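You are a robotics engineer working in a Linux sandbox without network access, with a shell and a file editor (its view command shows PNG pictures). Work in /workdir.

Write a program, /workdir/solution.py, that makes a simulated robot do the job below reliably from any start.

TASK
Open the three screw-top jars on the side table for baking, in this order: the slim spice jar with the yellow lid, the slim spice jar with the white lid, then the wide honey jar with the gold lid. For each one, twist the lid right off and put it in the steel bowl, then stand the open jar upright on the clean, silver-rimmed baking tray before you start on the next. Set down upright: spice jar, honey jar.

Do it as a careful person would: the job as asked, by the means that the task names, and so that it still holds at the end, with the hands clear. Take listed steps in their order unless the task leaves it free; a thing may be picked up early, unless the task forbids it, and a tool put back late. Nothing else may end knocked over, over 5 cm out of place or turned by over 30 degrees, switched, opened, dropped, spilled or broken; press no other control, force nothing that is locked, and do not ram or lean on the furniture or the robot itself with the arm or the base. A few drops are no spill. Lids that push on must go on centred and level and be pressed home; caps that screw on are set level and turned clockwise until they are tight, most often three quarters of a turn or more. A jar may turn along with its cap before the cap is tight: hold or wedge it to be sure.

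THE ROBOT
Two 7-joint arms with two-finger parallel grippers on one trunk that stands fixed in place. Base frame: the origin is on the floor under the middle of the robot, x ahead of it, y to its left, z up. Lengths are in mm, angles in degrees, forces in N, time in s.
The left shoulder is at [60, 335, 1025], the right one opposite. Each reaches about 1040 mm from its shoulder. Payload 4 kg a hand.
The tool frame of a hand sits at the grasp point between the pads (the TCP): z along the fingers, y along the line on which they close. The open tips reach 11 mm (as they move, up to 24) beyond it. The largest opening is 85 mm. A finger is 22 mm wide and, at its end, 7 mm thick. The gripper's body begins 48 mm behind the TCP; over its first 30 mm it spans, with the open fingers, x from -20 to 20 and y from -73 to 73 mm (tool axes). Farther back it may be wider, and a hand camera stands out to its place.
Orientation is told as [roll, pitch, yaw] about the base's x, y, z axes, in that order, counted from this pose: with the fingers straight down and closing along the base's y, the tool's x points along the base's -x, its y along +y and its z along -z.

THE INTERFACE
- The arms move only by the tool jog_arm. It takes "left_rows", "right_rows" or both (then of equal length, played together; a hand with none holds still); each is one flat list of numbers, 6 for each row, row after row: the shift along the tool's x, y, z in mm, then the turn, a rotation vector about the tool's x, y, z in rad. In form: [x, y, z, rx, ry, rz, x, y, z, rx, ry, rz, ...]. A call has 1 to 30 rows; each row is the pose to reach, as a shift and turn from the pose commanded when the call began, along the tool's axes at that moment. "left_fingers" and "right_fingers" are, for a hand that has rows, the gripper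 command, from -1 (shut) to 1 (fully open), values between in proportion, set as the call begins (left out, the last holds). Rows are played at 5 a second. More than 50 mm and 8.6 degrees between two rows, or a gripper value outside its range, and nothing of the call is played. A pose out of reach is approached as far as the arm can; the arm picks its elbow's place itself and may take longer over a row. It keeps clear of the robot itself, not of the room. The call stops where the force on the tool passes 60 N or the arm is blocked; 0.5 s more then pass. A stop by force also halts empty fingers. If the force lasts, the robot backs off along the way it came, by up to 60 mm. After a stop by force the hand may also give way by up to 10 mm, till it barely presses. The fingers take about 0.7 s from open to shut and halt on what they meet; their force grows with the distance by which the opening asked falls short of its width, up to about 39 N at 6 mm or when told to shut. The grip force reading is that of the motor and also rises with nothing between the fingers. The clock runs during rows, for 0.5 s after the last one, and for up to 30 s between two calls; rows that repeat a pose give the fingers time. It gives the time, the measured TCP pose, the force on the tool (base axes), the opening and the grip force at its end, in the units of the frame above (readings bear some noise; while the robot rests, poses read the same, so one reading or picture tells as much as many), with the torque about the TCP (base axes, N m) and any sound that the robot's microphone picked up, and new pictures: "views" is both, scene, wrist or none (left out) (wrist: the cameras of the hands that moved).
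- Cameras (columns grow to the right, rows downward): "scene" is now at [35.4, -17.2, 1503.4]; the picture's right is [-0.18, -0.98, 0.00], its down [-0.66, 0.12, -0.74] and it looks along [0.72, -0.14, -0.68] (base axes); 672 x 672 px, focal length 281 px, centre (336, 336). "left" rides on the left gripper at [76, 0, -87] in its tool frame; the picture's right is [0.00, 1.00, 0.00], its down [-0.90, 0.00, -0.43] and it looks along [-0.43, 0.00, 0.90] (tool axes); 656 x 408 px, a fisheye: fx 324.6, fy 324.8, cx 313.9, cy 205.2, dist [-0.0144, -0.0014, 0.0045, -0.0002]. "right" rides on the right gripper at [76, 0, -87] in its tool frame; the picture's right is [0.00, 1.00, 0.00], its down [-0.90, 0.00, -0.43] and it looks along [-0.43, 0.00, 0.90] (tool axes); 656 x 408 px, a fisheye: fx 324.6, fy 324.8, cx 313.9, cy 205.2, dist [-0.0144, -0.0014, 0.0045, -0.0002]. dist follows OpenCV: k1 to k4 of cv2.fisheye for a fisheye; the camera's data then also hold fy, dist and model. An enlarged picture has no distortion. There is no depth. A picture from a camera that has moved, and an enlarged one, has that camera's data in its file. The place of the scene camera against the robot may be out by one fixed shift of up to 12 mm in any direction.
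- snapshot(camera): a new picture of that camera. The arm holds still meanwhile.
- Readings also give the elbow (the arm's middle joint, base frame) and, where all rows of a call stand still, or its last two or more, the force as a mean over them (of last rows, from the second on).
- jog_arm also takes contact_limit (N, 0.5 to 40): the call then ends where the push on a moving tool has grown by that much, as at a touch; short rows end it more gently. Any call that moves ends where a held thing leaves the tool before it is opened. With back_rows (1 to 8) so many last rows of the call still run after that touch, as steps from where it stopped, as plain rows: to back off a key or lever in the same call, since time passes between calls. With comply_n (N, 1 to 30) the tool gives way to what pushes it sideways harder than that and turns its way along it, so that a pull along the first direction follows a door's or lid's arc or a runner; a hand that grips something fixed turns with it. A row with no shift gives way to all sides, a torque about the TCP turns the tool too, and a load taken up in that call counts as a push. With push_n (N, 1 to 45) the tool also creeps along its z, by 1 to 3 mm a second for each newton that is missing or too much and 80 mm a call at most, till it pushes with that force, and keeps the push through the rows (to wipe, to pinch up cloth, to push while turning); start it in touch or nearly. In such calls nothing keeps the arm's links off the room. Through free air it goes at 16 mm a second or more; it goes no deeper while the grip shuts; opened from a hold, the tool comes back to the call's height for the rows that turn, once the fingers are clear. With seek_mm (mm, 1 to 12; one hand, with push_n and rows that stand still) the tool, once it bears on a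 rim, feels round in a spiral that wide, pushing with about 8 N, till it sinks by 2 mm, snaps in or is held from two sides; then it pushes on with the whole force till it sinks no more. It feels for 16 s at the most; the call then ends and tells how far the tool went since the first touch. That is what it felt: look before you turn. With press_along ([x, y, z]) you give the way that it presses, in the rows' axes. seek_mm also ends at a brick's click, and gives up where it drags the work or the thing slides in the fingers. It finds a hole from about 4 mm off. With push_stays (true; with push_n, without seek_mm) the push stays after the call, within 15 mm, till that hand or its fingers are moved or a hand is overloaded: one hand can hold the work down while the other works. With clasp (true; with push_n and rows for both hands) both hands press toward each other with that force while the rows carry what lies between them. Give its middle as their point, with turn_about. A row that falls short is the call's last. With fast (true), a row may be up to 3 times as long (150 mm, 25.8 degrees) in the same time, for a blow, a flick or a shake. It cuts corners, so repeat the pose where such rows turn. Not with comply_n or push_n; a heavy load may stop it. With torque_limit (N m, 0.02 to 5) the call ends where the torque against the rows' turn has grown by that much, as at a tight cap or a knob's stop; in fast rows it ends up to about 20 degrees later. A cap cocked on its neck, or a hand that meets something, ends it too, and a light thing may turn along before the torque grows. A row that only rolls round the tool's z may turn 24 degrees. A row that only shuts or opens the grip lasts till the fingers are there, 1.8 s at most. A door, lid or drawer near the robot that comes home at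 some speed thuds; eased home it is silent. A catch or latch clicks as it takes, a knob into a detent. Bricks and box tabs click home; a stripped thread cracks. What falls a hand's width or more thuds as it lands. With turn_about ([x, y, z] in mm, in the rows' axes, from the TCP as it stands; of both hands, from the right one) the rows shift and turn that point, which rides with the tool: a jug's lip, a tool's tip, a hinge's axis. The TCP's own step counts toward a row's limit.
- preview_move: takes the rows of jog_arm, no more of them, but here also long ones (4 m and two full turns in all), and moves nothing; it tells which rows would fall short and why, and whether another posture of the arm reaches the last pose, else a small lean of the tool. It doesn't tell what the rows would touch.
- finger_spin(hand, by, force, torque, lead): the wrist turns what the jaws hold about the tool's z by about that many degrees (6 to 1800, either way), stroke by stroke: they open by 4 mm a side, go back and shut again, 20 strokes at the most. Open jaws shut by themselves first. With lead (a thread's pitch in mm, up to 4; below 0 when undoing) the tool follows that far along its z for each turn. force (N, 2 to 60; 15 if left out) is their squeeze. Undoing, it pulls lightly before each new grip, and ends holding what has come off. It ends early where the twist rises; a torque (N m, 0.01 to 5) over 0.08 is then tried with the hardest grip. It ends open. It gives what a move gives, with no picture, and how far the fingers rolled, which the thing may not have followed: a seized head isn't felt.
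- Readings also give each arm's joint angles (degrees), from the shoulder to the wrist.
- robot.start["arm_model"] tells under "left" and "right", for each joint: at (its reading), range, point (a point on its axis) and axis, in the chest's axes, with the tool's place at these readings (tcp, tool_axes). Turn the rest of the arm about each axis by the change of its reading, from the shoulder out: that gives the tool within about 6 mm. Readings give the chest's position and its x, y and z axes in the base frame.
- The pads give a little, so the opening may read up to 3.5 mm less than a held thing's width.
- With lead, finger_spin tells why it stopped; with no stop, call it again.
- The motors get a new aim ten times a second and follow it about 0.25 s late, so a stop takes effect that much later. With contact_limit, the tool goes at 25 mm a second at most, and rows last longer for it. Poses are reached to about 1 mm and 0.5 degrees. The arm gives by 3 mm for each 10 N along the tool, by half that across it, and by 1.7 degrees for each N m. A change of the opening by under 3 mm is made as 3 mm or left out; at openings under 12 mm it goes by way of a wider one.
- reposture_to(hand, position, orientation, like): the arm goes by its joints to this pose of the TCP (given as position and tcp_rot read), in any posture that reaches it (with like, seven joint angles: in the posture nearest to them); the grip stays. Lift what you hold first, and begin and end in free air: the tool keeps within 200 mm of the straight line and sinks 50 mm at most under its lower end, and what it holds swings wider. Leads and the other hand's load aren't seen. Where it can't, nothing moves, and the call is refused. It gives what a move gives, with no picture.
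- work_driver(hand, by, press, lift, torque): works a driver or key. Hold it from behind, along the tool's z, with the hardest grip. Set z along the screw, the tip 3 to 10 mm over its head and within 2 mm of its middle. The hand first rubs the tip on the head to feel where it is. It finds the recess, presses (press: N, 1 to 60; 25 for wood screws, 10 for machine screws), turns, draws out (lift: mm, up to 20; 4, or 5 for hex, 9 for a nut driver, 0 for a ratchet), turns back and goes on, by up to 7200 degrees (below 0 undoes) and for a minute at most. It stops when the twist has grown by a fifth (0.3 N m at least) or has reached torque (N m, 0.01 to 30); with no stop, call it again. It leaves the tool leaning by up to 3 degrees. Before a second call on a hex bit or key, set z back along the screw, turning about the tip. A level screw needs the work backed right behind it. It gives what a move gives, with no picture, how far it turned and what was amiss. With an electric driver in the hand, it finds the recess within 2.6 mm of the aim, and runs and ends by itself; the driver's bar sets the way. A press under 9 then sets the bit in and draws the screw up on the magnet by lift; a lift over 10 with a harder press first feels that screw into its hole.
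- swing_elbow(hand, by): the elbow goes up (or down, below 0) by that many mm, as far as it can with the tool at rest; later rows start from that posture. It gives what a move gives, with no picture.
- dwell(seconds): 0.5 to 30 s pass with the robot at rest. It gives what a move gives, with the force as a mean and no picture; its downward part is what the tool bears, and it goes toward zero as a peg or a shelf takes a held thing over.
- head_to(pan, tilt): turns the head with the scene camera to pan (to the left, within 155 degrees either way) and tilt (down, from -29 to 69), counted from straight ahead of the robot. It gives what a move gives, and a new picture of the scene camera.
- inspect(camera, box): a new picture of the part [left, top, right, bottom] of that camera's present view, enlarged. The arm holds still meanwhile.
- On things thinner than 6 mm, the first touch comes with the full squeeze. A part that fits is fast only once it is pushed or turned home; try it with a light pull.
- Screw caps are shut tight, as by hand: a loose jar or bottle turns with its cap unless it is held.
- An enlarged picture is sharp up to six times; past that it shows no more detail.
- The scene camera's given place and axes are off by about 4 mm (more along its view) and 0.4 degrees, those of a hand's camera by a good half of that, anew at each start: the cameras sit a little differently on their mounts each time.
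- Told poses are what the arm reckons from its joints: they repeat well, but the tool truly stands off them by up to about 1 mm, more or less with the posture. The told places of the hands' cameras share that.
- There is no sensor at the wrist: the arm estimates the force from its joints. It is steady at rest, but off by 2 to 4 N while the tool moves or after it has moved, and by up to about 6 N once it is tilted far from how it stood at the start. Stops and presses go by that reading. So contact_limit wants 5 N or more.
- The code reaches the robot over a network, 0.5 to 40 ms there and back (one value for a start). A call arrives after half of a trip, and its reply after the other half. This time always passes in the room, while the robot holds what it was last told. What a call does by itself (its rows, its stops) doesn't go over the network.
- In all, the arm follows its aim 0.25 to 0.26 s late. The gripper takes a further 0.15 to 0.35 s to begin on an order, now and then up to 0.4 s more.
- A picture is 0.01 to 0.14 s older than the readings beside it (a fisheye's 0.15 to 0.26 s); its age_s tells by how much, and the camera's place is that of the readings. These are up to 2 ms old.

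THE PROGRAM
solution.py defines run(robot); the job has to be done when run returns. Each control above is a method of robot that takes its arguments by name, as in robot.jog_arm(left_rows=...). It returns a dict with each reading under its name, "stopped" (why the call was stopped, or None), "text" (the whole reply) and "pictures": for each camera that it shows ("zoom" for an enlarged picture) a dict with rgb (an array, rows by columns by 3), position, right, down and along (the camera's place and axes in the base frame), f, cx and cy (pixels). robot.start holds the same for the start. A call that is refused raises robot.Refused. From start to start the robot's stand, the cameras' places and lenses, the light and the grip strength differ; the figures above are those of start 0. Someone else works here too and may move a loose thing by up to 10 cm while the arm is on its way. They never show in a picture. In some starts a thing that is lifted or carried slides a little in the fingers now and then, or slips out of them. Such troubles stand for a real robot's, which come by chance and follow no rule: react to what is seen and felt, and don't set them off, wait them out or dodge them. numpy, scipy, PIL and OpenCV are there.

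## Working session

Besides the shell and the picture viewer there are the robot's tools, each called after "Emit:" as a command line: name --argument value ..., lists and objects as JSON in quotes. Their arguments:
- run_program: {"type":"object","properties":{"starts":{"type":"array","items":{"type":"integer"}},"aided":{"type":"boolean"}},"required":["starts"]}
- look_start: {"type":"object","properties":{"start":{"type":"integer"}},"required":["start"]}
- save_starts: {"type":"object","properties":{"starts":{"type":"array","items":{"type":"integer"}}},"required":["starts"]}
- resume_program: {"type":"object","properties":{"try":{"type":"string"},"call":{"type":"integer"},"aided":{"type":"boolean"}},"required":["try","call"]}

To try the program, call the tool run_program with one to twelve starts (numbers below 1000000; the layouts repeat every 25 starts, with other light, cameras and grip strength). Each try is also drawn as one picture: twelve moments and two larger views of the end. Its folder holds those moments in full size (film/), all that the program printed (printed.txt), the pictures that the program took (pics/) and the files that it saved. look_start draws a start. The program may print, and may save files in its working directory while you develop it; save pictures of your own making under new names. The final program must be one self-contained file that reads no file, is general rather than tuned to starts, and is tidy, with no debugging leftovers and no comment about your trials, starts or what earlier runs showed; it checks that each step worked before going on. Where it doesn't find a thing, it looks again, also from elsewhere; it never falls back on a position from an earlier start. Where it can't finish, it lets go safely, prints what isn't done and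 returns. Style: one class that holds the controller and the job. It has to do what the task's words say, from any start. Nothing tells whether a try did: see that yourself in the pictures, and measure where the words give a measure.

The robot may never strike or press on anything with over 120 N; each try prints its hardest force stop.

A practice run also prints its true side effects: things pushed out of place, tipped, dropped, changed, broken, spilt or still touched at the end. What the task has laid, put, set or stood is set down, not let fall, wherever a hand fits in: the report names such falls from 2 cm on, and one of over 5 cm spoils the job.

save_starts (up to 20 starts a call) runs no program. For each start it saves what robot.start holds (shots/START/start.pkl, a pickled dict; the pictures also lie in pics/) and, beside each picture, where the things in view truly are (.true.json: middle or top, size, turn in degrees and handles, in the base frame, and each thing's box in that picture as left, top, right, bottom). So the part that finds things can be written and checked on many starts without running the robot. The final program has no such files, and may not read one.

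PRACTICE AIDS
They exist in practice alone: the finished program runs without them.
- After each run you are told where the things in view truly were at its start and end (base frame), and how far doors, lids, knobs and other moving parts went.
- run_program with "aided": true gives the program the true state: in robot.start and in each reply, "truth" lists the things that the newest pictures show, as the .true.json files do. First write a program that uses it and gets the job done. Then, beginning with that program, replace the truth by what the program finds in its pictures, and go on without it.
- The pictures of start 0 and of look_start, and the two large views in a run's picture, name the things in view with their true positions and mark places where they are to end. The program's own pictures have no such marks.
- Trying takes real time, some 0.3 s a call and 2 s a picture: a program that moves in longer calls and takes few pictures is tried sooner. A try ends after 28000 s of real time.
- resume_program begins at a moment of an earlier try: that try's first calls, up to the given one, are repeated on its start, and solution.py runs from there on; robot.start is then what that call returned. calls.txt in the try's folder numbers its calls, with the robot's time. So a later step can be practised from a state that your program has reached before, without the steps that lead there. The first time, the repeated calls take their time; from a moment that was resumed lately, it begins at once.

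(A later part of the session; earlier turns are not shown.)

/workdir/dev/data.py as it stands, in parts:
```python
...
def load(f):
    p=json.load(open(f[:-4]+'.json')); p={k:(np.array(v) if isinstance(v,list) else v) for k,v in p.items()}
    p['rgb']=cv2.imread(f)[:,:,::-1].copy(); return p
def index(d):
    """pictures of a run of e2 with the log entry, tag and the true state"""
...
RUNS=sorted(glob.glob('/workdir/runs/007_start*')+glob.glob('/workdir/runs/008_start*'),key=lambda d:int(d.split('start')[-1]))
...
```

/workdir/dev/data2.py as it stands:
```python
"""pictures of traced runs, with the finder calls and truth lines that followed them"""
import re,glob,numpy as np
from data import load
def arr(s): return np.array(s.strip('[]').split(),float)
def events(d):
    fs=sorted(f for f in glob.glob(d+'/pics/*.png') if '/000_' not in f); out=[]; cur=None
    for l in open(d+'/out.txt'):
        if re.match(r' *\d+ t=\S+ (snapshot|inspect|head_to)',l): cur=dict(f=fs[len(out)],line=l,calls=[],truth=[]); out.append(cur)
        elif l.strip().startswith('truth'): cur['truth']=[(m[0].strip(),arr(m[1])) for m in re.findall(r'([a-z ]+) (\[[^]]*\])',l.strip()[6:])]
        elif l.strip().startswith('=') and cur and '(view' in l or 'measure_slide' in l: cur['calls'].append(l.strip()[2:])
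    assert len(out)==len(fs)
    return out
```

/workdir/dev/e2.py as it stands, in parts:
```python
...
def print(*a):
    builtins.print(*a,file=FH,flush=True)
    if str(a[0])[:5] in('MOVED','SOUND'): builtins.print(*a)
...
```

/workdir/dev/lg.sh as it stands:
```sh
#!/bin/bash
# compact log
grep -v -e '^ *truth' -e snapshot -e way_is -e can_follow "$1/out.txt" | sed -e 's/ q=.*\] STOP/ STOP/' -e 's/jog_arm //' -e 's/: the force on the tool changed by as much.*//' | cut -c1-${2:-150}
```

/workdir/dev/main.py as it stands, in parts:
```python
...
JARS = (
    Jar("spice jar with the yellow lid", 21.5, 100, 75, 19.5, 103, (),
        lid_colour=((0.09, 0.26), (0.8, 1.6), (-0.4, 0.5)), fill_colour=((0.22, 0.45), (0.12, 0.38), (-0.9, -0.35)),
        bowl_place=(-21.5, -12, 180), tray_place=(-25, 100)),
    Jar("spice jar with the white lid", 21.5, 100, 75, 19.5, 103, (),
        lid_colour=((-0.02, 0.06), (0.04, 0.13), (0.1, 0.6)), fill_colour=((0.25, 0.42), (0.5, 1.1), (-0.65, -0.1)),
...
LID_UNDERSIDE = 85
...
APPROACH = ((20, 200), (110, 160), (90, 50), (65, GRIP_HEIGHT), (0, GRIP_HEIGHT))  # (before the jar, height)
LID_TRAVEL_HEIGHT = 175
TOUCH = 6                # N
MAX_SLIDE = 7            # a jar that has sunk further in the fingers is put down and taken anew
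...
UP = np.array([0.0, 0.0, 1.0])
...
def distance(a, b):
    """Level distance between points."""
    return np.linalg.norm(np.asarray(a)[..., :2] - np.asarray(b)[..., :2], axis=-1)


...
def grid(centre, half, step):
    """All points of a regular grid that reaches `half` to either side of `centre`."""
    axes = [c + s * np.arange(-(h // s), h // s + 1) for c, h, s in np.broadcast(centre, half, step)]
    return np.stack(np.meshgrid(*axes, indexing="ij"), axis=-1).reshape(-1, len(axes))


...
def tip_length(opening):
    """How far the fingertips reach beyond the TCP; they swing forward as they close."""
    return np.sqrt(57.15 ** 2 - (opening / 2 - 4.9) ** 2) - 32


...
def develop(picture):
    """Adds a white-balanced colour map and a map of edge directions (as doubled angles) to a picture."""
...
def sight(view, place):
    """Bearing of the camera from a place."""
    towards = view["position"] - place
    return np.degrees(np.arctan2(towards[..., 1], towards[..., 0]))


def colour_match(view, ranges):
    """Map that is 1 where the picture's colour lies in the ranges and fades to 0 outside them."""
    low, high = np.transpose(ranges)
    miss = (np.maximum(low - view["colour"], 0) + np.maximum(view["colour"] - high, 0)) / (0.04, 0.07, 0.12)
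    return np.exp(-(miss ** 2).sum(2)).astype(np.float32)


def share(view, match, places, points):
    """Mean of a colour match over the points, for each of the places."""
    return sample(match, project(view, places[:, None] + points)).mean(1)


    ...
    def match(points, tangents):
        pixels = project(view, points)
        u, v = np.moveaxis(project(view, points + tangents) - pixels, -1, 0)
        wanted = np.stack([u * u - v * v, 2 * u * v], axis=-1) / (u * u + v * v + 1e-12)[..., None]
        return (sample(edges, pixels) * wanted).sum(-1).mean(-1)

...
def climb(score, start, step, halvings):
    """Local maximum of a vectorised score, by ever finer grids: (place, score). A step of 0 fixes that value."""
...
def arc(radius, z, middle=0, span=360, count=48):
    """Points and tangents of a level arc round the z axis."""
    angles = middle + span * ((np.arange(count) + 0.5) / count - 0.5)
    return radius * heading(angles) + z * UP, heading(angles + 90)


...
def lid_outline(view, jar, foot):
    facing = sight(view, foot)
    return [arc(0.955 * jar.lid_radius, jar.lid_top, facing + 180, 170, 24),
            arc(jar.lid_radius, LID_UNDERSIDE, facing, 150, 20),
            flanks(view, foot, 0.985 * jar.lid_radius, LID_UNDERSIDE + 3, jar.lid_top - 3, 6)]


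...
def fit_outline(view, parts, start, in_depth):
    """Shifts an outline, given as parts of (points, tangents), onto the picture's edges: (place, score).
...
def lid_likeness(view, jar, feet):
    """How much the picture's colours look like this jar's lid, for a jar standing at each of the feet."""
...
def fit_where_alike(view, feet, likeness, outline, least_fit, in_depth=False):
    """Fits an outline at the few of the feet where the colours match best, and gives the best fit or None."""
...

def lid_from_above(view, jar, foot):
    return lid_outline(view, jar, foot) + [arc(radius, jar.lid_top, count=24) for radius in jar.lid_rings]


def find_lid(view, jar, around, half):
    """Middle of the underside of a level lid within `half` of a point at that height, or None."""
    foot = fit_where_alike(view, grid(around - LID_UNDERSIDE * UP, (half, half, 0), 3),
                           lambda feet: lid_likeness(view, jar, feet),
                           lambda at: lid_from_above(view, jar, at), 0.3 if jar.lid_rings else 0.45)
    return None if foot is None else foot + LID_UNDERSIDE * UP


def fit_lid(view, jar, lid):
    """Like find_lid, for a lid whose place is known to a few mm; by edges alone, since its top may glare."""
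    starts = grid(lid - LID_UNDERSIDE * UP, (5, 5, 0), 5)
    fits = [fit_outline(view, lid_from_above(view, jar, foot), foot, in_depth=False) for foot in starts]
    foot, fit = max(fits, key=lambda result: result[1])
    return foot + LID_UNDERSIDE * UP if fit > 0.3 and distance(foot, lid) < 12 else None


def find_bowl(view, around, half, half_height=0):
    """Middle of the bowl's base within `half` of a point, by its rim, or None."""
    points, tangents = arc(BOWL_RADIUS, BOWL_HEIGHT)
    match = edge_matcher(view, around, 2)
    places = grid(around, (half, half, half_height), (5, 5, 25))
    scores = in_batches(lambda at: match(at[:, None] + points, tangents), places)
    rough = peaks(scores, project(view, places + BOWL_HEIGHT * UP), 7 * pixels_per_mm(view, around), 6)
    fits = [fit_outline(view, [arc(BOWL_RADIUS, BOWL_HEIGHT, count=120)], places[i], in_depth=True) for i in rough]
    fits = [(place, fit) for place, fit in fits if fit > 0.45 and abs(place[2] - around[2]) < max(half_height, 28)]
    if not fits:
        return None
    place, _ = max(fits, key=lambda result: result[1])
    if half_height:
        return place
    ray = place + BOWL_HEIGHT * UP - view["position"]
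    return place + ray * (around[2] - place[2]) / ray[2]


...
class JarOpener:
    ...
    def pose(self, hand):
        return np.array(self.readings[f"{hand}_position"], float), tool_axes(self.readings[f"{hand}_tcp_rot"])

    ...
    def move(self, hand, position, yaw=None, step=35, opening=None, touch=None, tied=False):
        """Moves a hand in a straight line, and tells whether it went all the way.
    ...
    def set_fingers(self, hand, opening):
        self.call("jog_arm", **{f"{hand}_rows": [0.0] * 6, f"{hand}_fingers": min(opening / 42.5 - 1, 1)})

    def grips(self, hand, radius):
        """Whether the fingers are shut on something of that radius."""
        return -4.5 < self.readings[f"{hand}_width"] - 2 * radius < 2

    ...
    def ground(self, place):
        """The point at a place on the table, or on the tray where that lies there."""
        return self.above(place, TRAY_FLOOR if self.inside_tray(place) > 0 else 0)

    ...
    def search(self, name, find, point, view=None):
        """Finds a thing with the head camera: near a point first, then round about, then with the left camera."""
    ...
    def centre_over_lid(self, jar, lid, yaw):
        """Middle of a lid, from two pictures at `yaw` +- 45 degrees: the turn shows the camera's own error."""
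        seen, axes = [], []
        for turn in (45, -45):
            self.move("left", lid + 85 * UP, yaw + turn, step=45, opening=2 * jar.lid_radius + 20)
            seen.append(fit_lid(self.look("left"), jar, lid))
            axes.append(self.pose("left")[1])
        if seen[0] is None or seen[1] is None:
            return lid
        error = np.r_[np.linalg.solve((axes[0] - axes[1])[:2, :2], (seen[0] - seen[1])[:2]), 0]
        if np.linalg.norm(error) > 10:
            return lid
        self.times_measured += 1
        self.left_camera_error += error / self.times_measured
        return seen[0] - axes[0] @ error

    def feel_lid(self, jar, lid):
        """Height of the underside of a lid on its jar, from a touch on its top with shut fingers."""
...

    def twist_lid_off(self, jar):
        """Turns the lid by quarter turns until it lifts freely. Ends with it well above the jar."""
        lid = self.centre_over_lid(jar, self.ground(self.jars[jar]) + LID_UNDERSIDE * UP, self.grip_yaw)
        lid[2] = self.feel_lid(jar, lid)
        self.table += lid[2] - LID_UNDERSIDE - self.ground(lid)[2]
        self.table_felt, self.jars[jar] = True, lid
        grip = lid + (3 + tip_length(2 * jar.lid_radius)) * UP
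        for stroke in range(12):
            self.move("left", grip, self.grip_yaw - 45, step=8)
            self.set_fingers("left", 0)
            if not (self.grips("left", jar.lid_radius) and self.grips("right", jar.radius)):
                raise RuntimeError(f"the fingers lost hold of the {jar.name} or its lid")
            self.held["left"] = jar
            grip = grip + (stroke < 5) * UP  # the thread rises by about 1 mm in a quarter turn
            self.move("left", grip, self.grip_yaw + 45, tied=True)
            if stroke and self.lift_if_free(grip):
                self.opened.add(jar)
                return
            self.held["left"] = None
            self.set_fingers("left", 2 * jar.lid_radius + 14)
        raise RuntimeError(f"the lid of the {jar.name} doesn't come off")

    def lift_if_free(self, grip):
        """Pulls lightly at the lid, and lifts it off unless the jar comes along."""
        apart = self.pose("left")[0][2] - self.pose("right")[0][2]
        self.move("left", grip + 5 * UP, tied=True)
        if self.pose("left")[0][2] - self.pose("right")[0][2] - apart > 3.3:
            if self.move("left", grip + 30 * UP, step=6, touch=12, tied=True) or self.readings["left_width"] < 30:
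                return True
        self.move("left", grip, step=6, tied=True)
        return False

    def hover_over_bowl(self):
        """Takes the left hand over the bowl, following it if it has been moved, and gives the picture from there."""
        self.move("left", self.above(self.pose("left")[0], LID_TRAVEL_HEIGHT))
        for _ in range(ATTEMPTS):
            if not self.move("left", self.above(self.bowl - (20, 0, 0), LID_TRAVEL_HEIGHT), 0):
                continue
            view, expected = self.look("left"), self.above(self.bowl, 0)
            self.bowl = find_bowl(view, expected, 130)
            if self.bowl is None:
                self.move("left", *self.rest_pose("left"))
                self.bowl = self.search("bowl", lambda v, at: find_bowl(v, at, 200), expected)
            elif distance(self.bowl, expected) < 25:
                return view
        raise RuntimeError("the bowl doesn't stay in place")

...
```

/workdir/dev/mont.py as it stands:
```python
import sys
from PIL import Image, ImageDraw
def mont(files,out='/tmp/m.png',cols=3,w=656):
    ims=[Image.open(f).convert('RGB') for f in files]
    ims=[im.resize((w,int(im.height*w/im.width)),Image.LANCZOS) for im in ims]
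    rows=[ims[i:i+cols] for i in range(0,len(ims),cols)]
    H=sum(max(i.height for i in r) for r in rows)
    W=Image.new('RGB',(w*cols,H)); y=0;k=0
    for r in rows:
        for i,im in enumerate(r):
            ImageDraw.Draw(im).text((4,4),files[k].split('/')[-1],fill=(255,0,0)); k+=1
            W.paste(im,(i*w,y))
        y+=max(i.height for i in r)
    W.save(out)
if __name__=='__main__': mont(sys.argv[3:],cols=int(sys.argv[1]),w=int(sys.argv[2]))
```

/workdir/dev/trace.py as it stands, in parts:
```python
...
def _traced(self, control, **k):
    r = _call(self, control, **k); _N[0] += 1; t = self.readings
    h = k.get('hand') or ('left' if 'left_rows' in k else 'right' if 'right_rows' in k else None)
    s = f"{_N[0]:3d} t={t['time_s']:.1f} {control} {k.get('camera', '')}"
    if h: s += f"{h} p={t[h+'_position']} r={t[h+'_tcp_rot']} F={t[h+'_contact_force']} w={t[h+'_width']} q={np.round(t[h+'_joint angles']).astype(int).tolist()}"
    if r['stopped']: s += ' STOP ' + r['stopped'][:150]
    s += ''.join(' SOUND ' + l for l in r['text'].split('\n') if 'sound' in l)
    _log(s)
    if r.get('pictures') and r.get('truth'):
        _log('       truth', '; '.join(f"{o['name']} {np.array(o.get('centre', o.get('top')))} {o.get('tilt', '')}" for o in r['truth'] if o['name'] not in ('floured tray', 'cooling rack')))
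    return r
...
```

View /tmp/m.png

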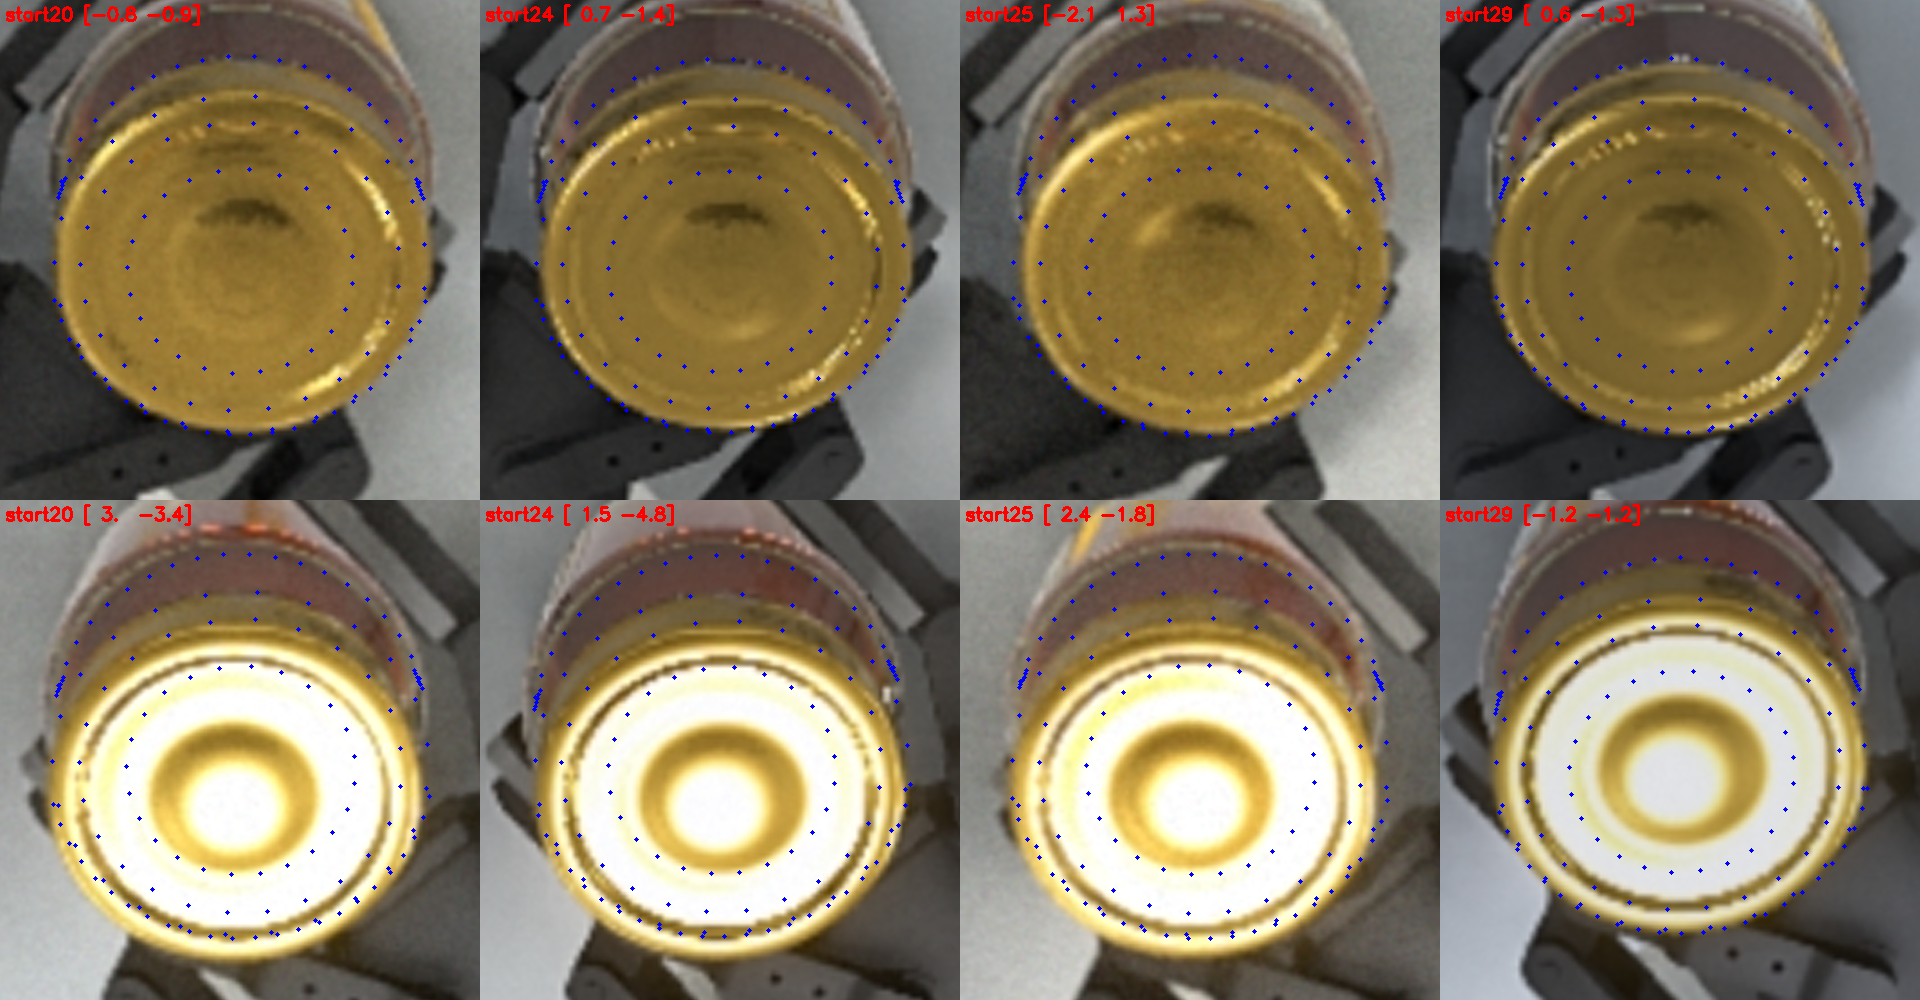

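```bash
cd /workdir/dev; cat > t10.py <<'EOF'
from data import load,index,RUNS,jar_truth
from main import *
import pickle,collections
np.set_printoptions(precision=1,suppress=True,linewidth=200)
O=pickle.load(open('/tmp/over.pkl','rb'))
def sil(view,jar,lid,mode,band=1.2):
    foot=lid-85*UP
    points=np.concatenate([p for p,_ in lid_outline(view,jar,foot)]); outward=points*(1,1,0)/jar.lid_radius
    if mode=='match': ch=colour_match(view,jar.lid_colour)
    elif mode=='gb': ch=np.ascontiguousarray(view['colour'][...,1]).astype(np.float32)
    elif mode=='gbclip': ch=np.clip(view['colour'][...,1],0.1,0.5).astype(np.float32)*2.5
    score=lambda feet: share(view,ch,feet,points-band*outward)-share(view,ch,feet,points+band*outward)
    G=grid(foot,(10,10,0),1.0); f,s=climb(score,G[score(G).argmax()],(0.4,0.4,0),2)
    return f+85*UP,s
def two(o,r):
    a=[(np.c_[v['right'],v['down'],v['along']]) for v in o]
    # tool axes from camera axes
    C=np.c_[[0,1,0],[-0.9,0,-0.43],[-0.43,0,0.9]]; A=[x@np.linalg.inv(C) for x in a]
    e=np.r_[np.linalg.solve((A[0]-A[1])[:2,:2],(r[0]-r[1])[:2]),0]; return r[0]-A[0]@e,e
R=collections.defaultdict(list)
for a,b in zip(O[0::2],O[1::2]):
    V=[develop(load(o['f'])) for o in (a,b)]; jar=JARS[a['k']]
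    for mode in ('edge','match','gb','gbclip'):
        if a['k']==1 and mode[:2]=='gb': continue
        r=[(fit_lid(v,jar,a['lid']),0) if mode=='edge' else sil(v,jar,a['lid'],mode) for v in V]
        c,e=two(V,[x[0] for x in r]); R[a['k'],mode].append([*(c-a['t'])[:2],*e[:2],10*r[0][1],10*r[1][1]])
for k in sorted(R):
    v=np.array(R[k]); print(k,'min',v.min(0),'med',np.median(v,0),'max',v.max(0))
EOF
python3 t10.py
```

```text
(0, 'edge') min [-0.9 -0.6 -2.5 -3.2  0.   0. ] med [-0.2 -0.  -0.3 -0.2  0.   0. ] max [0.9 1.1 3.6 3.7 0.  0. ]
(0, 'gb') min [-1.2 -0.8 -3.3 -3.   4.5  3.9] med [-0.5  0.5 -0.9 -0.   5.4  4.9] max [0.9 1.2 3.4 3.9 5.7 5.5]
(0, 'gbclip') min [-1.  -1.4 -2.5 -2.8  5.4  5.8] med [-0.3  0.  -0.3 -0.3  8.6  8.3] max [1.  1.  3.7 3.7 9.5 9.2]
(0, 'match') min [-1.3 -1.3 -3.7 -3.9  3.7  3. ] med [-0.2  2.1 -1.2  1.9  4.8  3.8] max [1.6 4.6 0.9 5.7 6.9 4.8]
(1, 'edge') min [-1.2 -1.  -3.3 -2.5  0.   0. ] med [0.  0.2 0.2 0.2 0.  0. ] max [0.9 1.  2.3 3.8 0.  0. ]
(1, 'match') min [-1.2 -0.8 -4.  -2.4  6.   5.2] med [-0.   0.4 -0.1  0.2  9.1  7. ] max [0.9 2.4 2.2 3.8 9.7 9. ]
(2, 'edge') min [-2.3 -4.1 -3.9 -2.9  0.   0. ] med [-0.2 -0.7  1.2 -0.4  0.   0. ] max [0.9 1.1 3.4 2.7 0.  0. ]
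(2, 'gb') min [-2.1 -1.  -6.8 -2.6  2.1  2.4] med [-0.8 -0.1 -1.   0.1  3.4  3. ] max [0.3 3.5 2.1 3.9 3.7 3.5]
(2, 'gbclip') min [-2.2 -0.9 -4.  -2.3  4.1  4.1] med [-0.6  0.1 -0.9  0.7  7.3  6.3] max [0.3 5.2 2.2 3.6 7.7 7.3]
(2, 'match') min [-1.8 -1.2 -6.8 -2.5  4.9  5.4] med [-0.8  0.3 -3.3  0.3  5.5  5.7] max [0.5 3.3 0.2 3.7 7.2 7.6]
```

```bash
cd /workdir/dev; cat > t11.py <<'EOF'
exec(open('t10.py').read().split('R=collections')[0])
def sil2(view,jar,lid,span,k,band,lo,hi,z=0):
    foot=lid-85*UP
    points=arc(k*jar.lid_radius,jar.lid_top-z,sight(view,foot)+180,span,40)[0]; outward=points*(1,1,0)/jar.lid_radius
    ch=np.clip(view['colour'][...,1],lo,hi).astype(np.float32)/(hi-lo)
    score=lambda feet: share(view,ch,feet,points-band*outward)-share(view,ch,feet,points+band*outward)
    G=grid(foot,(10,10,0),1.0); f,s=climb(score,G[score(G).argmax()],(0.4,0.4,0),2)
    return f+85*UP,s
def edge2(view,jar,lid,span,k):
    starts=grid(lid-85*UP,(5,5,0),5)
    f,s=max([fit_outline(view,[arc(k*jar.lid_radius,jar.lid_top,sight(view,foot)+180,span,40)],foot,False) for foot in starts],key=lambda r:r[1]); return f+85*UP,s
R=collections.defaultdict(list)
for a,b in zip(O[0::2],O[1::2]):
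    if a['k']!=2: continue
    V=[develop(load(o['f'])) for o in (a,b)]; jar=JARS[2]
    for name,fn in [((s,k,bd,z),lambda v,s=s,k=k,bd=bd,z=z:sil2(v,jar,a['lid'],s,k,bd,0.1,0.5,z)) for s in (180,210) for k,z in ((0.955,0),(0.98,2)) for bd in (0.6,1.2)]+[(('edge',s),lambda v,s=s:edge2(v,jar,a['lid'],s,0.955)) for s in (180,220)]:
        r=[fn(v) for v in V]
        c,e=two(V,[x[0] for x in r]); R[name].append([*(c-a['t'])[:2],*e[:2],10*r[0][1],10*r[1][1]])
for k in R:
    v=np.array(R[k]); print(k,'min',v.min(0),'med',np.median(v,0),'max',v.max(0))
EOF
python3 t11.py
```

```text
(180, 0.955, 0.6, 0) min [-2.3 -1.5 -4.2 -2.6  4.5  3.5] med [-0.9 -0.1  0.1 -0.   5.8  4.3] max [-0.2  1.   3.2  3.6  6.3  5.3]
(180, 0.955, 1.2, 0) min [-2.3 -1.3 -4.3 -2.1  7.8  5.6] med [-0.7  0.1 -0.   0.2  9.   7. ] max [-0.1  1.4  2.8  3.7  9.3  8.2]
(180, 0.98, 0.6, 2) min [-2.5 -1.3 -4.6 -2.5  4.3  3.5] med [-0.9 -0.1 -0.2  0.   5.6  4.4] max [0.1 1.1 2.9 3.6 6.4 5.3]
(180, 0.98, 1.2, 2) min [-2.5 -1.3 -4.7 -2.2  7.3  5.6] med [-0.8  0.  -0.4  0.1  8.9  6.9] max [-0.3  1.3  2.6  3.9  9.4  8.2]
(210, 0.955, 0.6, 0) min [-2.  -1.5 -4.2 -2.7  4.3  3.5] med [-0.8 -0.2  0.2 -0.   5.6  4.3] max [-0.2  1.1  3.2  3.4  6.2  5.3]
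(210, 0.955, 1.2, 0) min [-2.2 -1.3 -4.5 -2.4  7.3  5.8] med [-0.6  0.1 -0.1  0.2  9.   7. ] max [-0.2  1.6  2.7  3.7  9.4  8.2]
(210, 0.98, 0.6, 2) min [-2.5 -1.4 -4.6 -2.7  4.1  3.2] med [-1.  -0.1 -0.2  0.3  5.4  4.4] max [-0.4  1.1  3.   3.4  6.4  5.3]
(210, 0.98, 1.2, 2) min [-2.2 -1.3 -4.8 -2.4  6.8  5.8] med [-0.8  0.1 -0.3  0.2  8.8  6.8] max [-0.3  1.4  2.6  3.7  9.4  8.2]
('edge', 180) min [-2.  -1.8 -2.3 -3.5  8.3  8.4] med [-0.4 -1.   0.9 -0.3  8.9  8.9] max [0.6 0.6 3.3 2.6 9.2 9.4]
('edge', 220) min [-2.  -1.8 -2.7 -3.3  7.2  7.4] med [-0.2 -0.7  0.4 -0.3  8.7  8.6] max [0.8 0.5 3.2 2.7 9.1 9.3]
```

```bash
cd /workdir/dev; cat > t11.py <<'EOF'
exec(open('t10.py').read().split('R=collections')[0])
rng=np.random.default_rng(1)
def edge2(view,jar,lid,span,k):
    starts=grid(lid-85*UP,(5,5,0),5)
    F=sorted([fit_outline(view,[arc(k*jar.lid_radius,jar.lid_top,sight(view,foot)+180,span,40)],foot,False) for foot in starts],key=lambda r:-r[1]); f,s=F[0]
    return f+85*UP,s,max([0]+[t for g,t in F if distance(f,g)>2])
R=collections.defaultdict(list)
for a,b in zip(O[0::2],O[1::2]):
    V=[develop(load(o['f'])) for o in (a,b)]; jar=JARS[a['k']]
    for s in (200,240):
        l=a['lid']+np.r_[rng.uniform(-2,2,2),0]
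        r=[edge2(v,jar,l,s,0.955) for v in V]
        c,e=two(V,[x[0] for x in r]); R[a['k'],s].append([*(c-a['t'])[:2],*e[:2],10*r[0][1],10*r[1][1],10*(r[0][1]-r[0][2]),10*(r[1][1]-r[1][2])])
for k in sorted(R):
    v=np.array(R[k]); print(k,'min',v.min(0),'med',np.median(v,0),'max',v.max(0))
EOF
python3 t11.py
```

```text
(0, 200) min [-1.1 -0.9 -2.1 -3.1  8.4  7.6  8.4  5.3] med [-0.2 -0.   0.4 -0.1  9.   8.4  9.   8.4] max [0.8 1.4 4.6 3.6 9.3 8.8 9.3 8.8]
(0, 240) min [-1.2 -0.8 -2.1 -3.1  8.3  7.6  5.7  5.2] med [-0.3  0.1  0.5 -0.   8.8  8.4  8.8  8.2] max [0.8 1.6 4.6 3.8 9.  8.7 9.  8.7]
(1, 200) min [-1.4 -1.1 -3.5 -2.7  9.   6.7  6.7  4.3] med [-0.2 -0.1  0.9 -0.1  9.3  8.5  9.3  8.3] max [0.8 0.8 2.9 3.8 9.5 8.8 9.5 8.8]
(1, 240) min [-1.5 -1.1 -3.4 -2.8  8.3  7.1  6.6  4.7] med [-0.2 -0.1  1.  -0.   9.   8.5  8.9  8.1] max [0.8 0.9 2.9 3.8 9.2 8.8 9.2 8.8]
(2, 200) min [-2.  -1.8 -2.6 -3.2  7.7  7.8  7.7  0.9] med [-0.3 -1.   0.8 -0.5  8.8  8.8  8.8  8.8] max [0.7 0.3 3.1 2.6 9.2 9.4 9.2 9.4]
(2, 240) min [-2.1 -1.7 -2.8 -3.5  6.9  7.1  0.3  0.3] med [-0.3 -0.6  0.6 -0.5  8.6  8.5  8.6  8.4] max [0.7 0.3 3.1 2.8 9.1 9.3 9.1 9.3]
```

```bash
cd /workdir/dev; python3 - <<'EOF'
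s=open('main.py').read()
def rep(a,b):
    global s
    assert s.count(a)==1,a
    s=s.replace(a,b)
i=s.index('def lid_from_above'); j=s.index('def find_bowl')
s=s[:i]+'''def find_lid(view, jar, around, half):
    """Middle of the underside of a level lid within `half` of a point at that height, or None."""
    rings = [arc(radius, jar.lid_top, count=24) for radius in jar.lid_rings]
    foot = fit_where_alike(view, grid(around - LID_UNDERSIDE * UP, (half, half, 0), 3),
                           lambda feet: lid_likeness(view, jar, feet),
                           lambda at: lid_outline(view, jar, at) + rings, 0.3 if rings else 0.45)
    return None if foot is None else foot + LID_UNDERSIDE * UP


def fit_lid(view, jar, lid):
    """Like find_lid, for a lid whose place is known to a few mm; by its far edge alone, since its top may glare."""
    far_edge = arc(0.955 * jar.lid_radius, jar.lid_top - LID_UNDERSIDE, sight(view, lid) + 180, 200)
    fits = [fit_outline(view, [far_edge], start, in_depth=False) for start in grid(lid, (5, 5, 0), 5)]
    place, fit = max(fits, key=lambda result: result[1])
    return place if fit > 0.5 and distance(place, lid) < 12 else None


'''+s[j:]
i=s.index('    def twist_lid_off'); j=s.index('    def hover_over_bowl')
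s=s[:i]+'''    def twist_lid_off(self, jar):
        """Turns the lid stroke by stroke until it lifts freely. Ends with it well above the jar."""
        lid = self.centre_over_lid(jar, self.ground(self.jars[jar]) + LID_UNDERSIDE * UP, self.grip_yaw)
        lid[2] = self.feel_lid(jar, lid)
        self.table += lid[2] - LID_UNDERSIDE - self.ground(lid)[2]
        self.table_felt, self.jars[jar] = True, lid
        grip, holder = lid + (3 + tip_length(2 * jar.lid_radius)) * UP, self.pose("right")[0]
        for stroke in range(12):
            self.move("left", grip, self.grip_yaw - HALF_STROKE, step=8, tied=stroke > 0)
            self.set_fingers("left", 0)
            if not self.grips("right", jar.radius):
                raise RuntimeError(f"the right hand lost hold of the {jar.name}")
            self.held["left"] = jar
            grip = self.felt_middle(jar, grip, holder) + (stroke < 4) * THREAD_RISE * UP
            self.move("left", grip, self.grip_yaw + HALF_STROKE, tied=True)
            grip = self.felt_middle(jar, grip, holder)
            if stroke >= 2 and self.grips("left", jar.lid_radius) and self.lift_if_free(grip):
                self.opened.add(jar)
                return
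            self.held["left"] = None
            self.set_fingers("left", 2 * jar.lid_radius + 18)
        raise RuntimeError(f"the lid of the {jar.name} doesn't come off")

    def felt_middle(self, jar, grip, holder):
        """`grip`, corrected by how far the gripped lid has drawn both hands along the left one's closing line."""
        position, axes = self.pose("left")
        drawn = (position - grip - (self.pose("right")[0] - holder)) @ axes[:, 1]
        return grip + np.clip(drawn, -3, 3) * axes[:, 1] if self.grips("left", jar.lid_radius) else grip

    def lift_if_free(self, grip):
        """Pulls at the lid, and lifts it off unless the jar comes along."""
        apart = self.pose("left")[0][2] - self.pose("right")[0][2]
        self.move("left", grip + 12 * UP, step=6, tied=True)
        if self.pose("left")[0][2] - self.pose("right")[0][2] - apart > 6:
            if self.move("left", grip + 32 * UP, step=6, touch=15, tied=True) or self.readings["left_width"] < 30:
                return True
        self.move("left", grip, step=6, tied=True)
        return False

'''+s[j:]
rep('''LID_TRAVEL_HEIGHT = 175
''','''HALF_STROKE, THREAD_RISE = 50, 1.1  # half the turn of one stroke, and how far a lid rises in a stroke
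LID_TRAVEL_HEIGHT = 175
''')
rep('''from two pictures at `yaw` +- 45 degrees: the turn''','''from a picture at each end of a stroke: the turn''')
rep('for turn in (45, -45):','for turn in (HALF_STROKE, -HALF_STROKE):')
open('main.py','w').write(s)
t=open('trace.py').read()
t=t.replace("""    if r['stopped']:""","""    if h == 'left' and self.held['right'] and t['left_position'][2] < 840: s += f" R={t['right_position']}"
    if r['stopped']:""")
open('trace.py','w').write(t)
EOF
sed -i 's/ q=.\*\\] STOP/ q=[^]]*\\] STOP/' lg.sh; cat lg.sh; grep -n -E 't=(321|323|324)\.' ../runs/011_start25/out.txt | cut -c1-80; sed -n '245,262p' ../runs/011_start25/calls.txt | cut -c1-120
```

```text
#!/bin/bash
# compact log
grep -v -e '^ *truth' -e snapshot -e way_is -e can_follow "$1/out.txt" | sed -e 's/ q=[^]]*\] STOP/ STOP/' -e 's/jog_arm //' -e 's/: the force on the tool changed by as much.*//' | cut -c1-${2:-150}
428:211 t=321.0 jog_arm left p=[638.9, 12.5, 800.7] r=[-0.1, -0.1, 147.1] F=[0.9
429:212 t=323.9 jog_arm left p=[638.8, 14.1, 801.6] r=[-0.1, 0.1, -123.0] F=[0.6
431:213 t=324.8 jog_arm left p=[638.3, 14.4, 802.5] r=[0.0, 0.2, -122.9] F=[2.0,
245 365.2 s jog_arm
246 366.1 s jog_arm
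247 368.1 s jog_arm
248 371.2 s jog_arm
249 372.1 s jog_arm
250 374.1 s jog_arm
251 377.0 s jog_arm
252 377.9 s jog_arm
253 378.8 s jog_arm
254 380.3 s jog_arm
255 383.4 s jog_arm
256 385.2 s jog_arm
257 388.1 s jog_arm
258 389.1 s jog_arm
259 389.9 s jog_arm
260 391.9 s jog_arm
261 394.8 s jog_arm
262 395.7 s jog_arm
```

```bash
cd /workdir; cat > solution.py <<'EOF'
def run(robot):
    r = robot.start
    def show(r): print(r['left_position'], r['right_position'], r['left_contact_force'], r['left_width'], r['stopped'], [(o['centre'], o['tilt'], o['yaw']) for o in r.get('truth') or [] if o['name'] in ('honey jar', 'lid')])
    show(robot.snapshot(camera='left'))
    for d in (5, 4, 3, 6, 6):
        robot.jog_arm(left_rows=[0, 0, -d, 0, 0, 0] * 2); show(robot.snapshot(camera='left'))
EOF
sed -n '244p' runs/011_start25/calls.txt
```

```text
244 364.3 s jog_arm
```

Emit:
resume_program --try "011_start25" --call 244 --aided true

```text
start 25: the program crashed; ended at 364 s after 1 calls; force stops 0; side effects: honey jar is still touched; honey jar/cap is still touched; picture: runs/012_start25/film.png
truly, at the start (base frame, mm): spice jar middle [670.0, 50.0, 740.0], turned 180.0 degrees; baking tray top [950.0, 0.0, 694.0], turned -90.0 degrees; spice jar middle [670.0, -80.0, 740.0], turned 180.0 degrees; honey jar middle [670.0, -210.0, 738.0], turned 180.0 degrees; lid middle [670.0, -210.0, 782.0], turned 180.0 degrees; lid middle [670.0, -80.0, 784.0], turned 180.0 degrees; lid middle [670.0, 50.0, 784.0], turned 180.0 degrees; steel bowl middle [670.0, 230.0, 720.0], turned 180.0 degrees
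truly, at the end (base frame, mm): spice jar middle [932.0, 99.0, 744.0], turned 180.0 degrees; baking tray top [950.0, 0.0, 694.0], turned -90.0 degrees; spice jar middle [930.0, 4.0, 744.0], turned 177.0 degrees; honey jar middle [632.0, 13.0, 738.0], turned -151.0 degrees; lid middle [633.0, 12.0, 786.0], turned -156.0 degrees; lid middle [647.0, 219.0, 706.0], turned 127.0 degrees; lid middle [691.0, 218.0, 706.0], turned 125.0 degrees; steel bowl middle [670.0, 229.0, 720.0], turned -180.0 degrees; baking tray middle [950.0, 0.0, 699.0], turned -90.0 degrees
truly, parts that move: right low cupboard door turns from 0 (shut) to 108 (open) degrees: 0 at the start, 0 to 0 on the way, 0 at the end
Traceback (most recent call last):
  File "solution.py", line 4, in run
    show(robot.snapshot(camera='left'))
    ~~~~^^^^^^^^^^^^^^^^^^^^^^^^^^^^^^^
  File "solution.py", line 3, in show
    def show(r): print(r['left_position'], r['right_position'], r['left_contact_force'], r['left_width'], r['stopped'], [(o['centre'], o['tilt'], o['yaw']) for o in r.get('truth') or [] if o['name'] in ('honey jar', 'lid')])
                       ~^^^^^^^^^^^^^^^^^
KeyError: 'left_position'
```

```bash
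cd /workdir; cat > solution.py <<'EOF'
def run(robot):
    for d in (0, 5, 4, 3, 6, 6):
        r = robot.jog_arm(left_rows=[0, 0, -d, 0, 0, 0] * 2); s = robot.snapshot(camera='left')
        print(r['left_position'], r['right_position'], r['left_contact_force'], r['left_width'], r['stopped'], [(o['centre'], o['tilt']) for o in s.get('truth') or [] if o['name'] in ('honey jar', 'lid') and o['centre'][1] < 100])
EOF
```

```text
(no output)
```

Emit:
resume_program --try "011_start25" --call 244 --aided true

```text
start 25: the program ran to its end; ended at 370 s after 12 calls; force stops 0; side effects: honey jar is still touched; honey jar/cap is still touched; picture: runs/013_start25/film.png
truly, at the start (base frame, mm): spice jar middle [670.0, 50.0, 740.0], turned 180.0 degrees; baking tray top [950.0, 0.0, 694.0], turned -90.0 degrees; spice jar middle [670.0, -80.0, 740.0], turned 180.0 degrees; honey jar middle [670.0, -210.0, 738.0], turned 180.0 degrees; lid middle [670.0, -210.0, 782.0], turned 180.0 degrees; lid middle [670.0, -80.0, 784.0], turned 180.0 degrees; lid middle [670.0, 50.0, 784.0], turned 180.0 degrees; steel bowl middle [670.0, 230.0, 720.0], turned 180.0 degrees
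truly, at the end (base frame, mm): spice jar middle [932.0, 99.0, 744.0], turned 180.0 degrees; baking tray top [950.0, 0.0, 694.0], turned -90.0 degrees; spice jar middle [930.0, 4.0, 744.0], turned 177.0 degrees; honey jar middle [631.0, 14.0, 738.0], turned -151.0 degrees; lid middle [633.0, 9.0, 810.0], turned -156.0 degrees; lid middle [647.0, 219.0, 706.0], turned 127.0 degrees; lid middle [691.0, 218.0, 706.0], turned 125.0 degrees; steel bowl middle [670.0, 229.0, 720.0], turned -180.0 degrees; baking tray middle [950.0, 0.0, 699.0], turned -90.0 degrees
[636.0, 16.1, 802.7] [638.3, 13.9, 736.4] [-3.5, 3.3, 4.0] 59.2 None [([633.0, 13.0, 738.0], 1), ([633.0, 12.0, 786.0], 1)]
[636.1, 15.4, 805.1] [638.1, 13.5, 736.4] [-3.4, 2.4, -0.3] 59.2 None [([632.0, 13.0, 738.0], 1), ([633.0, 11.0, 788.0], 1)]
[636.4, 15.3, 809.2] [638.1, 13.5, 736.4] [-1.5, 2.8, -0.1] 59.2 None [([632.0, 13.0, 738.0], 1), ([633.0, 11.0, 792.0], 1)]
[636.6, 12.5, 813.4] [636.8, 15.5, 736.3] [0.0, 1.0, -0.9] 59.2 None [([631.0, 15.0, 738.0], 1), ([634.0, 8.0, 797.0], 1)]
[636.5, 12.5, 819.5] [637.1, 15.1, 736.4] [-1.3, 1.3, -0.4] 59.2 None [([631.0, 14.0, 738.0], 1), ([634.0, 8.0, 803.0], 1)]
[636.3, 12.5, 826.4] [637.1, 15.1, 736.4] [-1.2, 1.2, -2.3] 59.2 None [([631.0, 14.0, 738.0], 1), ([633.0, 9.0, 810.0], 1)]
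```

```bash
cd /workdir; cat > dev/summ.py <<'EOF'
import re,sys,numpy as np
for d in sys.argv[1:]:
    L=[l.rstrip() for l in open(d+'/out.txt')]; out=[]; n=0
    for i,l in enumerate(L):
        m=re.match(r' *(\d+) t=(\S+) (\w+)',l)
        if m:
            n=m[1]
            if m[3]=='head_to' and int(n)>5: out.append(f'{n}:HEAD')
            if 'SOUND' in l: out.append(f"{n}:SOUND {l.split('SOUND')[1][:60]}")
            if 'STOP' in l and 'as much' not in l: out.append(f"{n}:STOP {l.split('STOP')[1][:90]}")
        m=re.search(r'= measure_slide\((\w+).*-> (\S+)',l)
        if m and abs(float(m[2]))>2: out.append(f'{n}:slide {m[1]} {m[2]}')
        m=re.search(r'= (find_\w+|fit_lid)\(view, (\w+)?.*-> None',l)
        if m and '130, in_depth' not in l: out.append(f'{n}:{m[1]} {m[2]} None')
        m=re.search(r'= (close_in_on|lay_lid_in_bowl|way_is_free)\((\w+).*-> False',l)
        if m: out.append(f'{n}:{m[1]} {m[2]} False')
        if re.match('>> (find_stray|pick_up|let_go)',l): out.append(f'{n}:{l[3:18]}')
        if 'can_follow' in l and '-> False' in l: out.append(f'{n}:nofollow')
    print(d.split('/')[-1],sum('>> grasp' in l for l in L),'grasps',sum('>> lift_if' in l for l in L),'pulls',' | '.join(out))
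EOF
python3 dev/summ.py runs/011*
```

```text
011_start19 4 grasps 7 pulls 49:find_lid yellow None | 49:find_stray_lid( | 51:find_lid yellow None | 59:find_lid yellow None
011_start20 5 grasps 9 pulls 12:close_in_on yellow False | 69:find_lid yellow None | 69:find_stray_lid( | 71:find_lid yellow None | 210:close_in_on honey False | 224:close_in_on honey False
011_start21 4 grasps 8 pulls 55:find_lid yellow None | 55:find_stray_lid( | 57:find_lid yellow None
011_start22 4 grasps 7 pulls 49:find_lid yellow None | 49:find_stray_lid( | 51:find_lid yellow None
011_start23 3 grasps 9 pulls 
011_start24 4 grasps 9 pulls 55:find_lid yellow None | 55:find_stray_lid( | 57:find_lid yellow None
011_start25 4 grasps 17 pulls 55:find_lid yellow None | 55:find_stray_lid( | 57:find_lid yellow None | 65:find_lid yellow None | 163:slide white 4.0 | 165:slide white 5.0 | 277:let_go()
011_start26 3 grasps 8 pulls 185:find_bowl None None
011_start27 5 grasps 7 pulls 53:slide yellow 6.0 | 56:slide yellow 8.0 | 78:slide yellow 5.0 | 81:slide yellow 6.0 | 210:find_bowl None None | 226:slide honey 9.0
011_start28 4 grasps 7 pulls 49:find_lid yellow None | 49:find_stray_lid( | 51:find_lid yellow None
011_start29 4 grasps 7 pulls 55:find_lid yellow None | 55:find_stray_lid( | 57:find_lid yellow None | 152:slide white 5.0
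011_start30 4 grasps 9 pulls 55:find_lid yellow None | 55:find_stray_lid( | 57:find_lid yellow None | 236:slide honey 3.0
```

```bash
cd /workdir/dev; python3 - <<'EOF'
from data2 import *
import mont
fs=[]
for s in (19,21,25):
    E=events(f'/workdir/runs/011_start{s}'); fs.append([e['f'] for e in E if any(c.startswith('find_lid') and 'None' in c for c in e['calls'])][0])
for s in (26,27):
    E=events(f'/workdir/runs/011_start{s}'); e=[e for e in E if any(c.startswith('find_bowl') and 'None' in c for c in e['calls'])][0]; fs.append(e['f']); print(e['line'][:150],e['calls'])
E=events(f'/workdir/runs/011_start23'); fs.append([e['f'] for e in E if any(c.startswith('find_lid') for c in e['calls'])][0])
mont.mont(fs,cols=3,w=620)
EOF
./lg.sh ../runs/011_start20 130 | grep -B9 'close_in_on.*False' | sed 's/ q=.*//'
```

```text
185 t=296.9 snapshot left
 ['find_bowl(view, [619.6 275.7 689.8], 110) -> None 0.6s']
210 t=330.3 snapshot left
 ['find_bowl(view, [619.3 228.6 689.4], 110) -> None 0.5s']
     = find_jar(view, white, True, [616.4 -83.3 685.9], 130, in_depth=True) -> [622.2 -83.2 688.6] 0.1s
     = find_jar(view, honey, True, [ 617.7 -214.1  685.9], 130, in_depth=True) -> [ 626.9 -221.9  683.8] 0.3s
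  8 t=27.5 right p=[538.2, 30.9, 735.4] r=[1.8, 78.3, -166.2] F=[2.4, 0.9, 4.6] w=67.1
     = find_jar(view, yellow, True, [625.5  49.9 685.9], 40, in_depth=True) -> [629.4  50.7 688.5] 0.3s
     = find_jar(view, white, True, [622.2 -83.2 688.5], 130, in_depth=True) -> [622.6 -82.9 690.3] 0.3s
     = find_jar(view, honey, True, [ 626.9 -221.9  688.5], 130, in_depth=True) -> None 0.1s
 10 t=29.5 right p=[565.7, 37.2, 734.5] r=[-0.4, 77.9, -168.4] F=[0.0, 2.1, 3.2] w=67.1
 11 t=31.2 right p=[630.1, 51.3, 734.3] r=[-0.3, 77.9, -168.4] F=[1.7, 4.1, 4.3] w=67.1
     = find_jar(view, yellow, True, [629.4  50.7 688.5], 16, in_depth=True) -> [620.6  49.  690. ] 0.2s
     = close_in_on(yellow) -> False 1.7s
--
>> close_in_on(honey)
203 t=311.6 right p=[599.7, -211.0, 889.6] r=[-1.0, 77.8, 167.1] F=[1.1, 3.4, 3.4] w=84.8
204 t=312.9 right p=[512.6, -192.3, 849.0] r=[-0.3, 78.3, 168.0] F=[1.6, 3.0, 3.3] w=84.8
     = find_jar(view, honey, True, [ 620.1 -215.1  689.4], 60, in_depth=True) -> [ 625.2 -212.9  686.1] 0.5s
206 t=315.0 right p=[537.2, -194.7, 739.2] r=[0.6, 77.9, 168.2] F=[0.2, 4.3, 5.1] w=84.8
     = find_jar(view, honey, True, [ 625.2 -212.9  689.4], 40, in_depth=True) -> [ 625.7 -213.   688.8] 0.5s
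208 t=316.6 right p=[561.6, -199.5, 735.8] r=[0.4, 77.9, 168.6] F=[0.2, 5.0, 3.8] w=84.8
209 t=318.3 right p=[626.2, -213.0, 735.7] r=[0.5, 77.9, 168.6] F=[1.1, 3.7, 4.6] w=84.8
     = find_jar(view, honey, True, [ 625.7 -213.   689.4], 16, in_depth=True) -> [ 639.3 -214.8  682. ] 0.2s
     = close_in_on(honey) -> False 1.4s
--
>> close_in_on(honey)
217 t=330.6 right p=[600.6, -210.4, 889.1] r=[0.3, 77.6, 168.4] F=[1.2, 3.8, 4.0] w=84.8
218 t=331.9 right p=[511.9, -191.9, 849.2] r=[0.1, 78.1, 168.0] F=[1.9, 4.3, 3.5] w=84.8
     = find_jar(view, honey, True, [ 619.6 -215.   689.4], 60, in_depth=True) -> [ 623.8 -212.5  687.7] 0.3s
220 t=333.7 right p=[535.7, -194.5, 739.1] r=[0.2, 78.2, 168.0] F=[0.7, 4.2, 5.7] w=84.8
     = find_jar(view, honey, True, [ 623.8 -212.5  689.4], 40, in_depth=True) -> [ 625.9 -212.   688.9] 0.4s
222 t=335.3 right p=[562.1, -198.2, 735.7] r=[0.1, 78.1, 168.4] F=[1.7, 4.1, 4.6] w=84.8
223 t=337.0 right p=[626.3, -212.7, 735.6] r=[0.9, 77.8, 169.1] F=[0.2, 4.4, 3.5] w=84.8
     = find_jar(view, honey, True, [ 625.9 -212.   689.4], 16, in_depth=True) -> [ 638.5 -215.2  682.1] 0.1s
     = close_in_on(honey) -> False 1.0s
```

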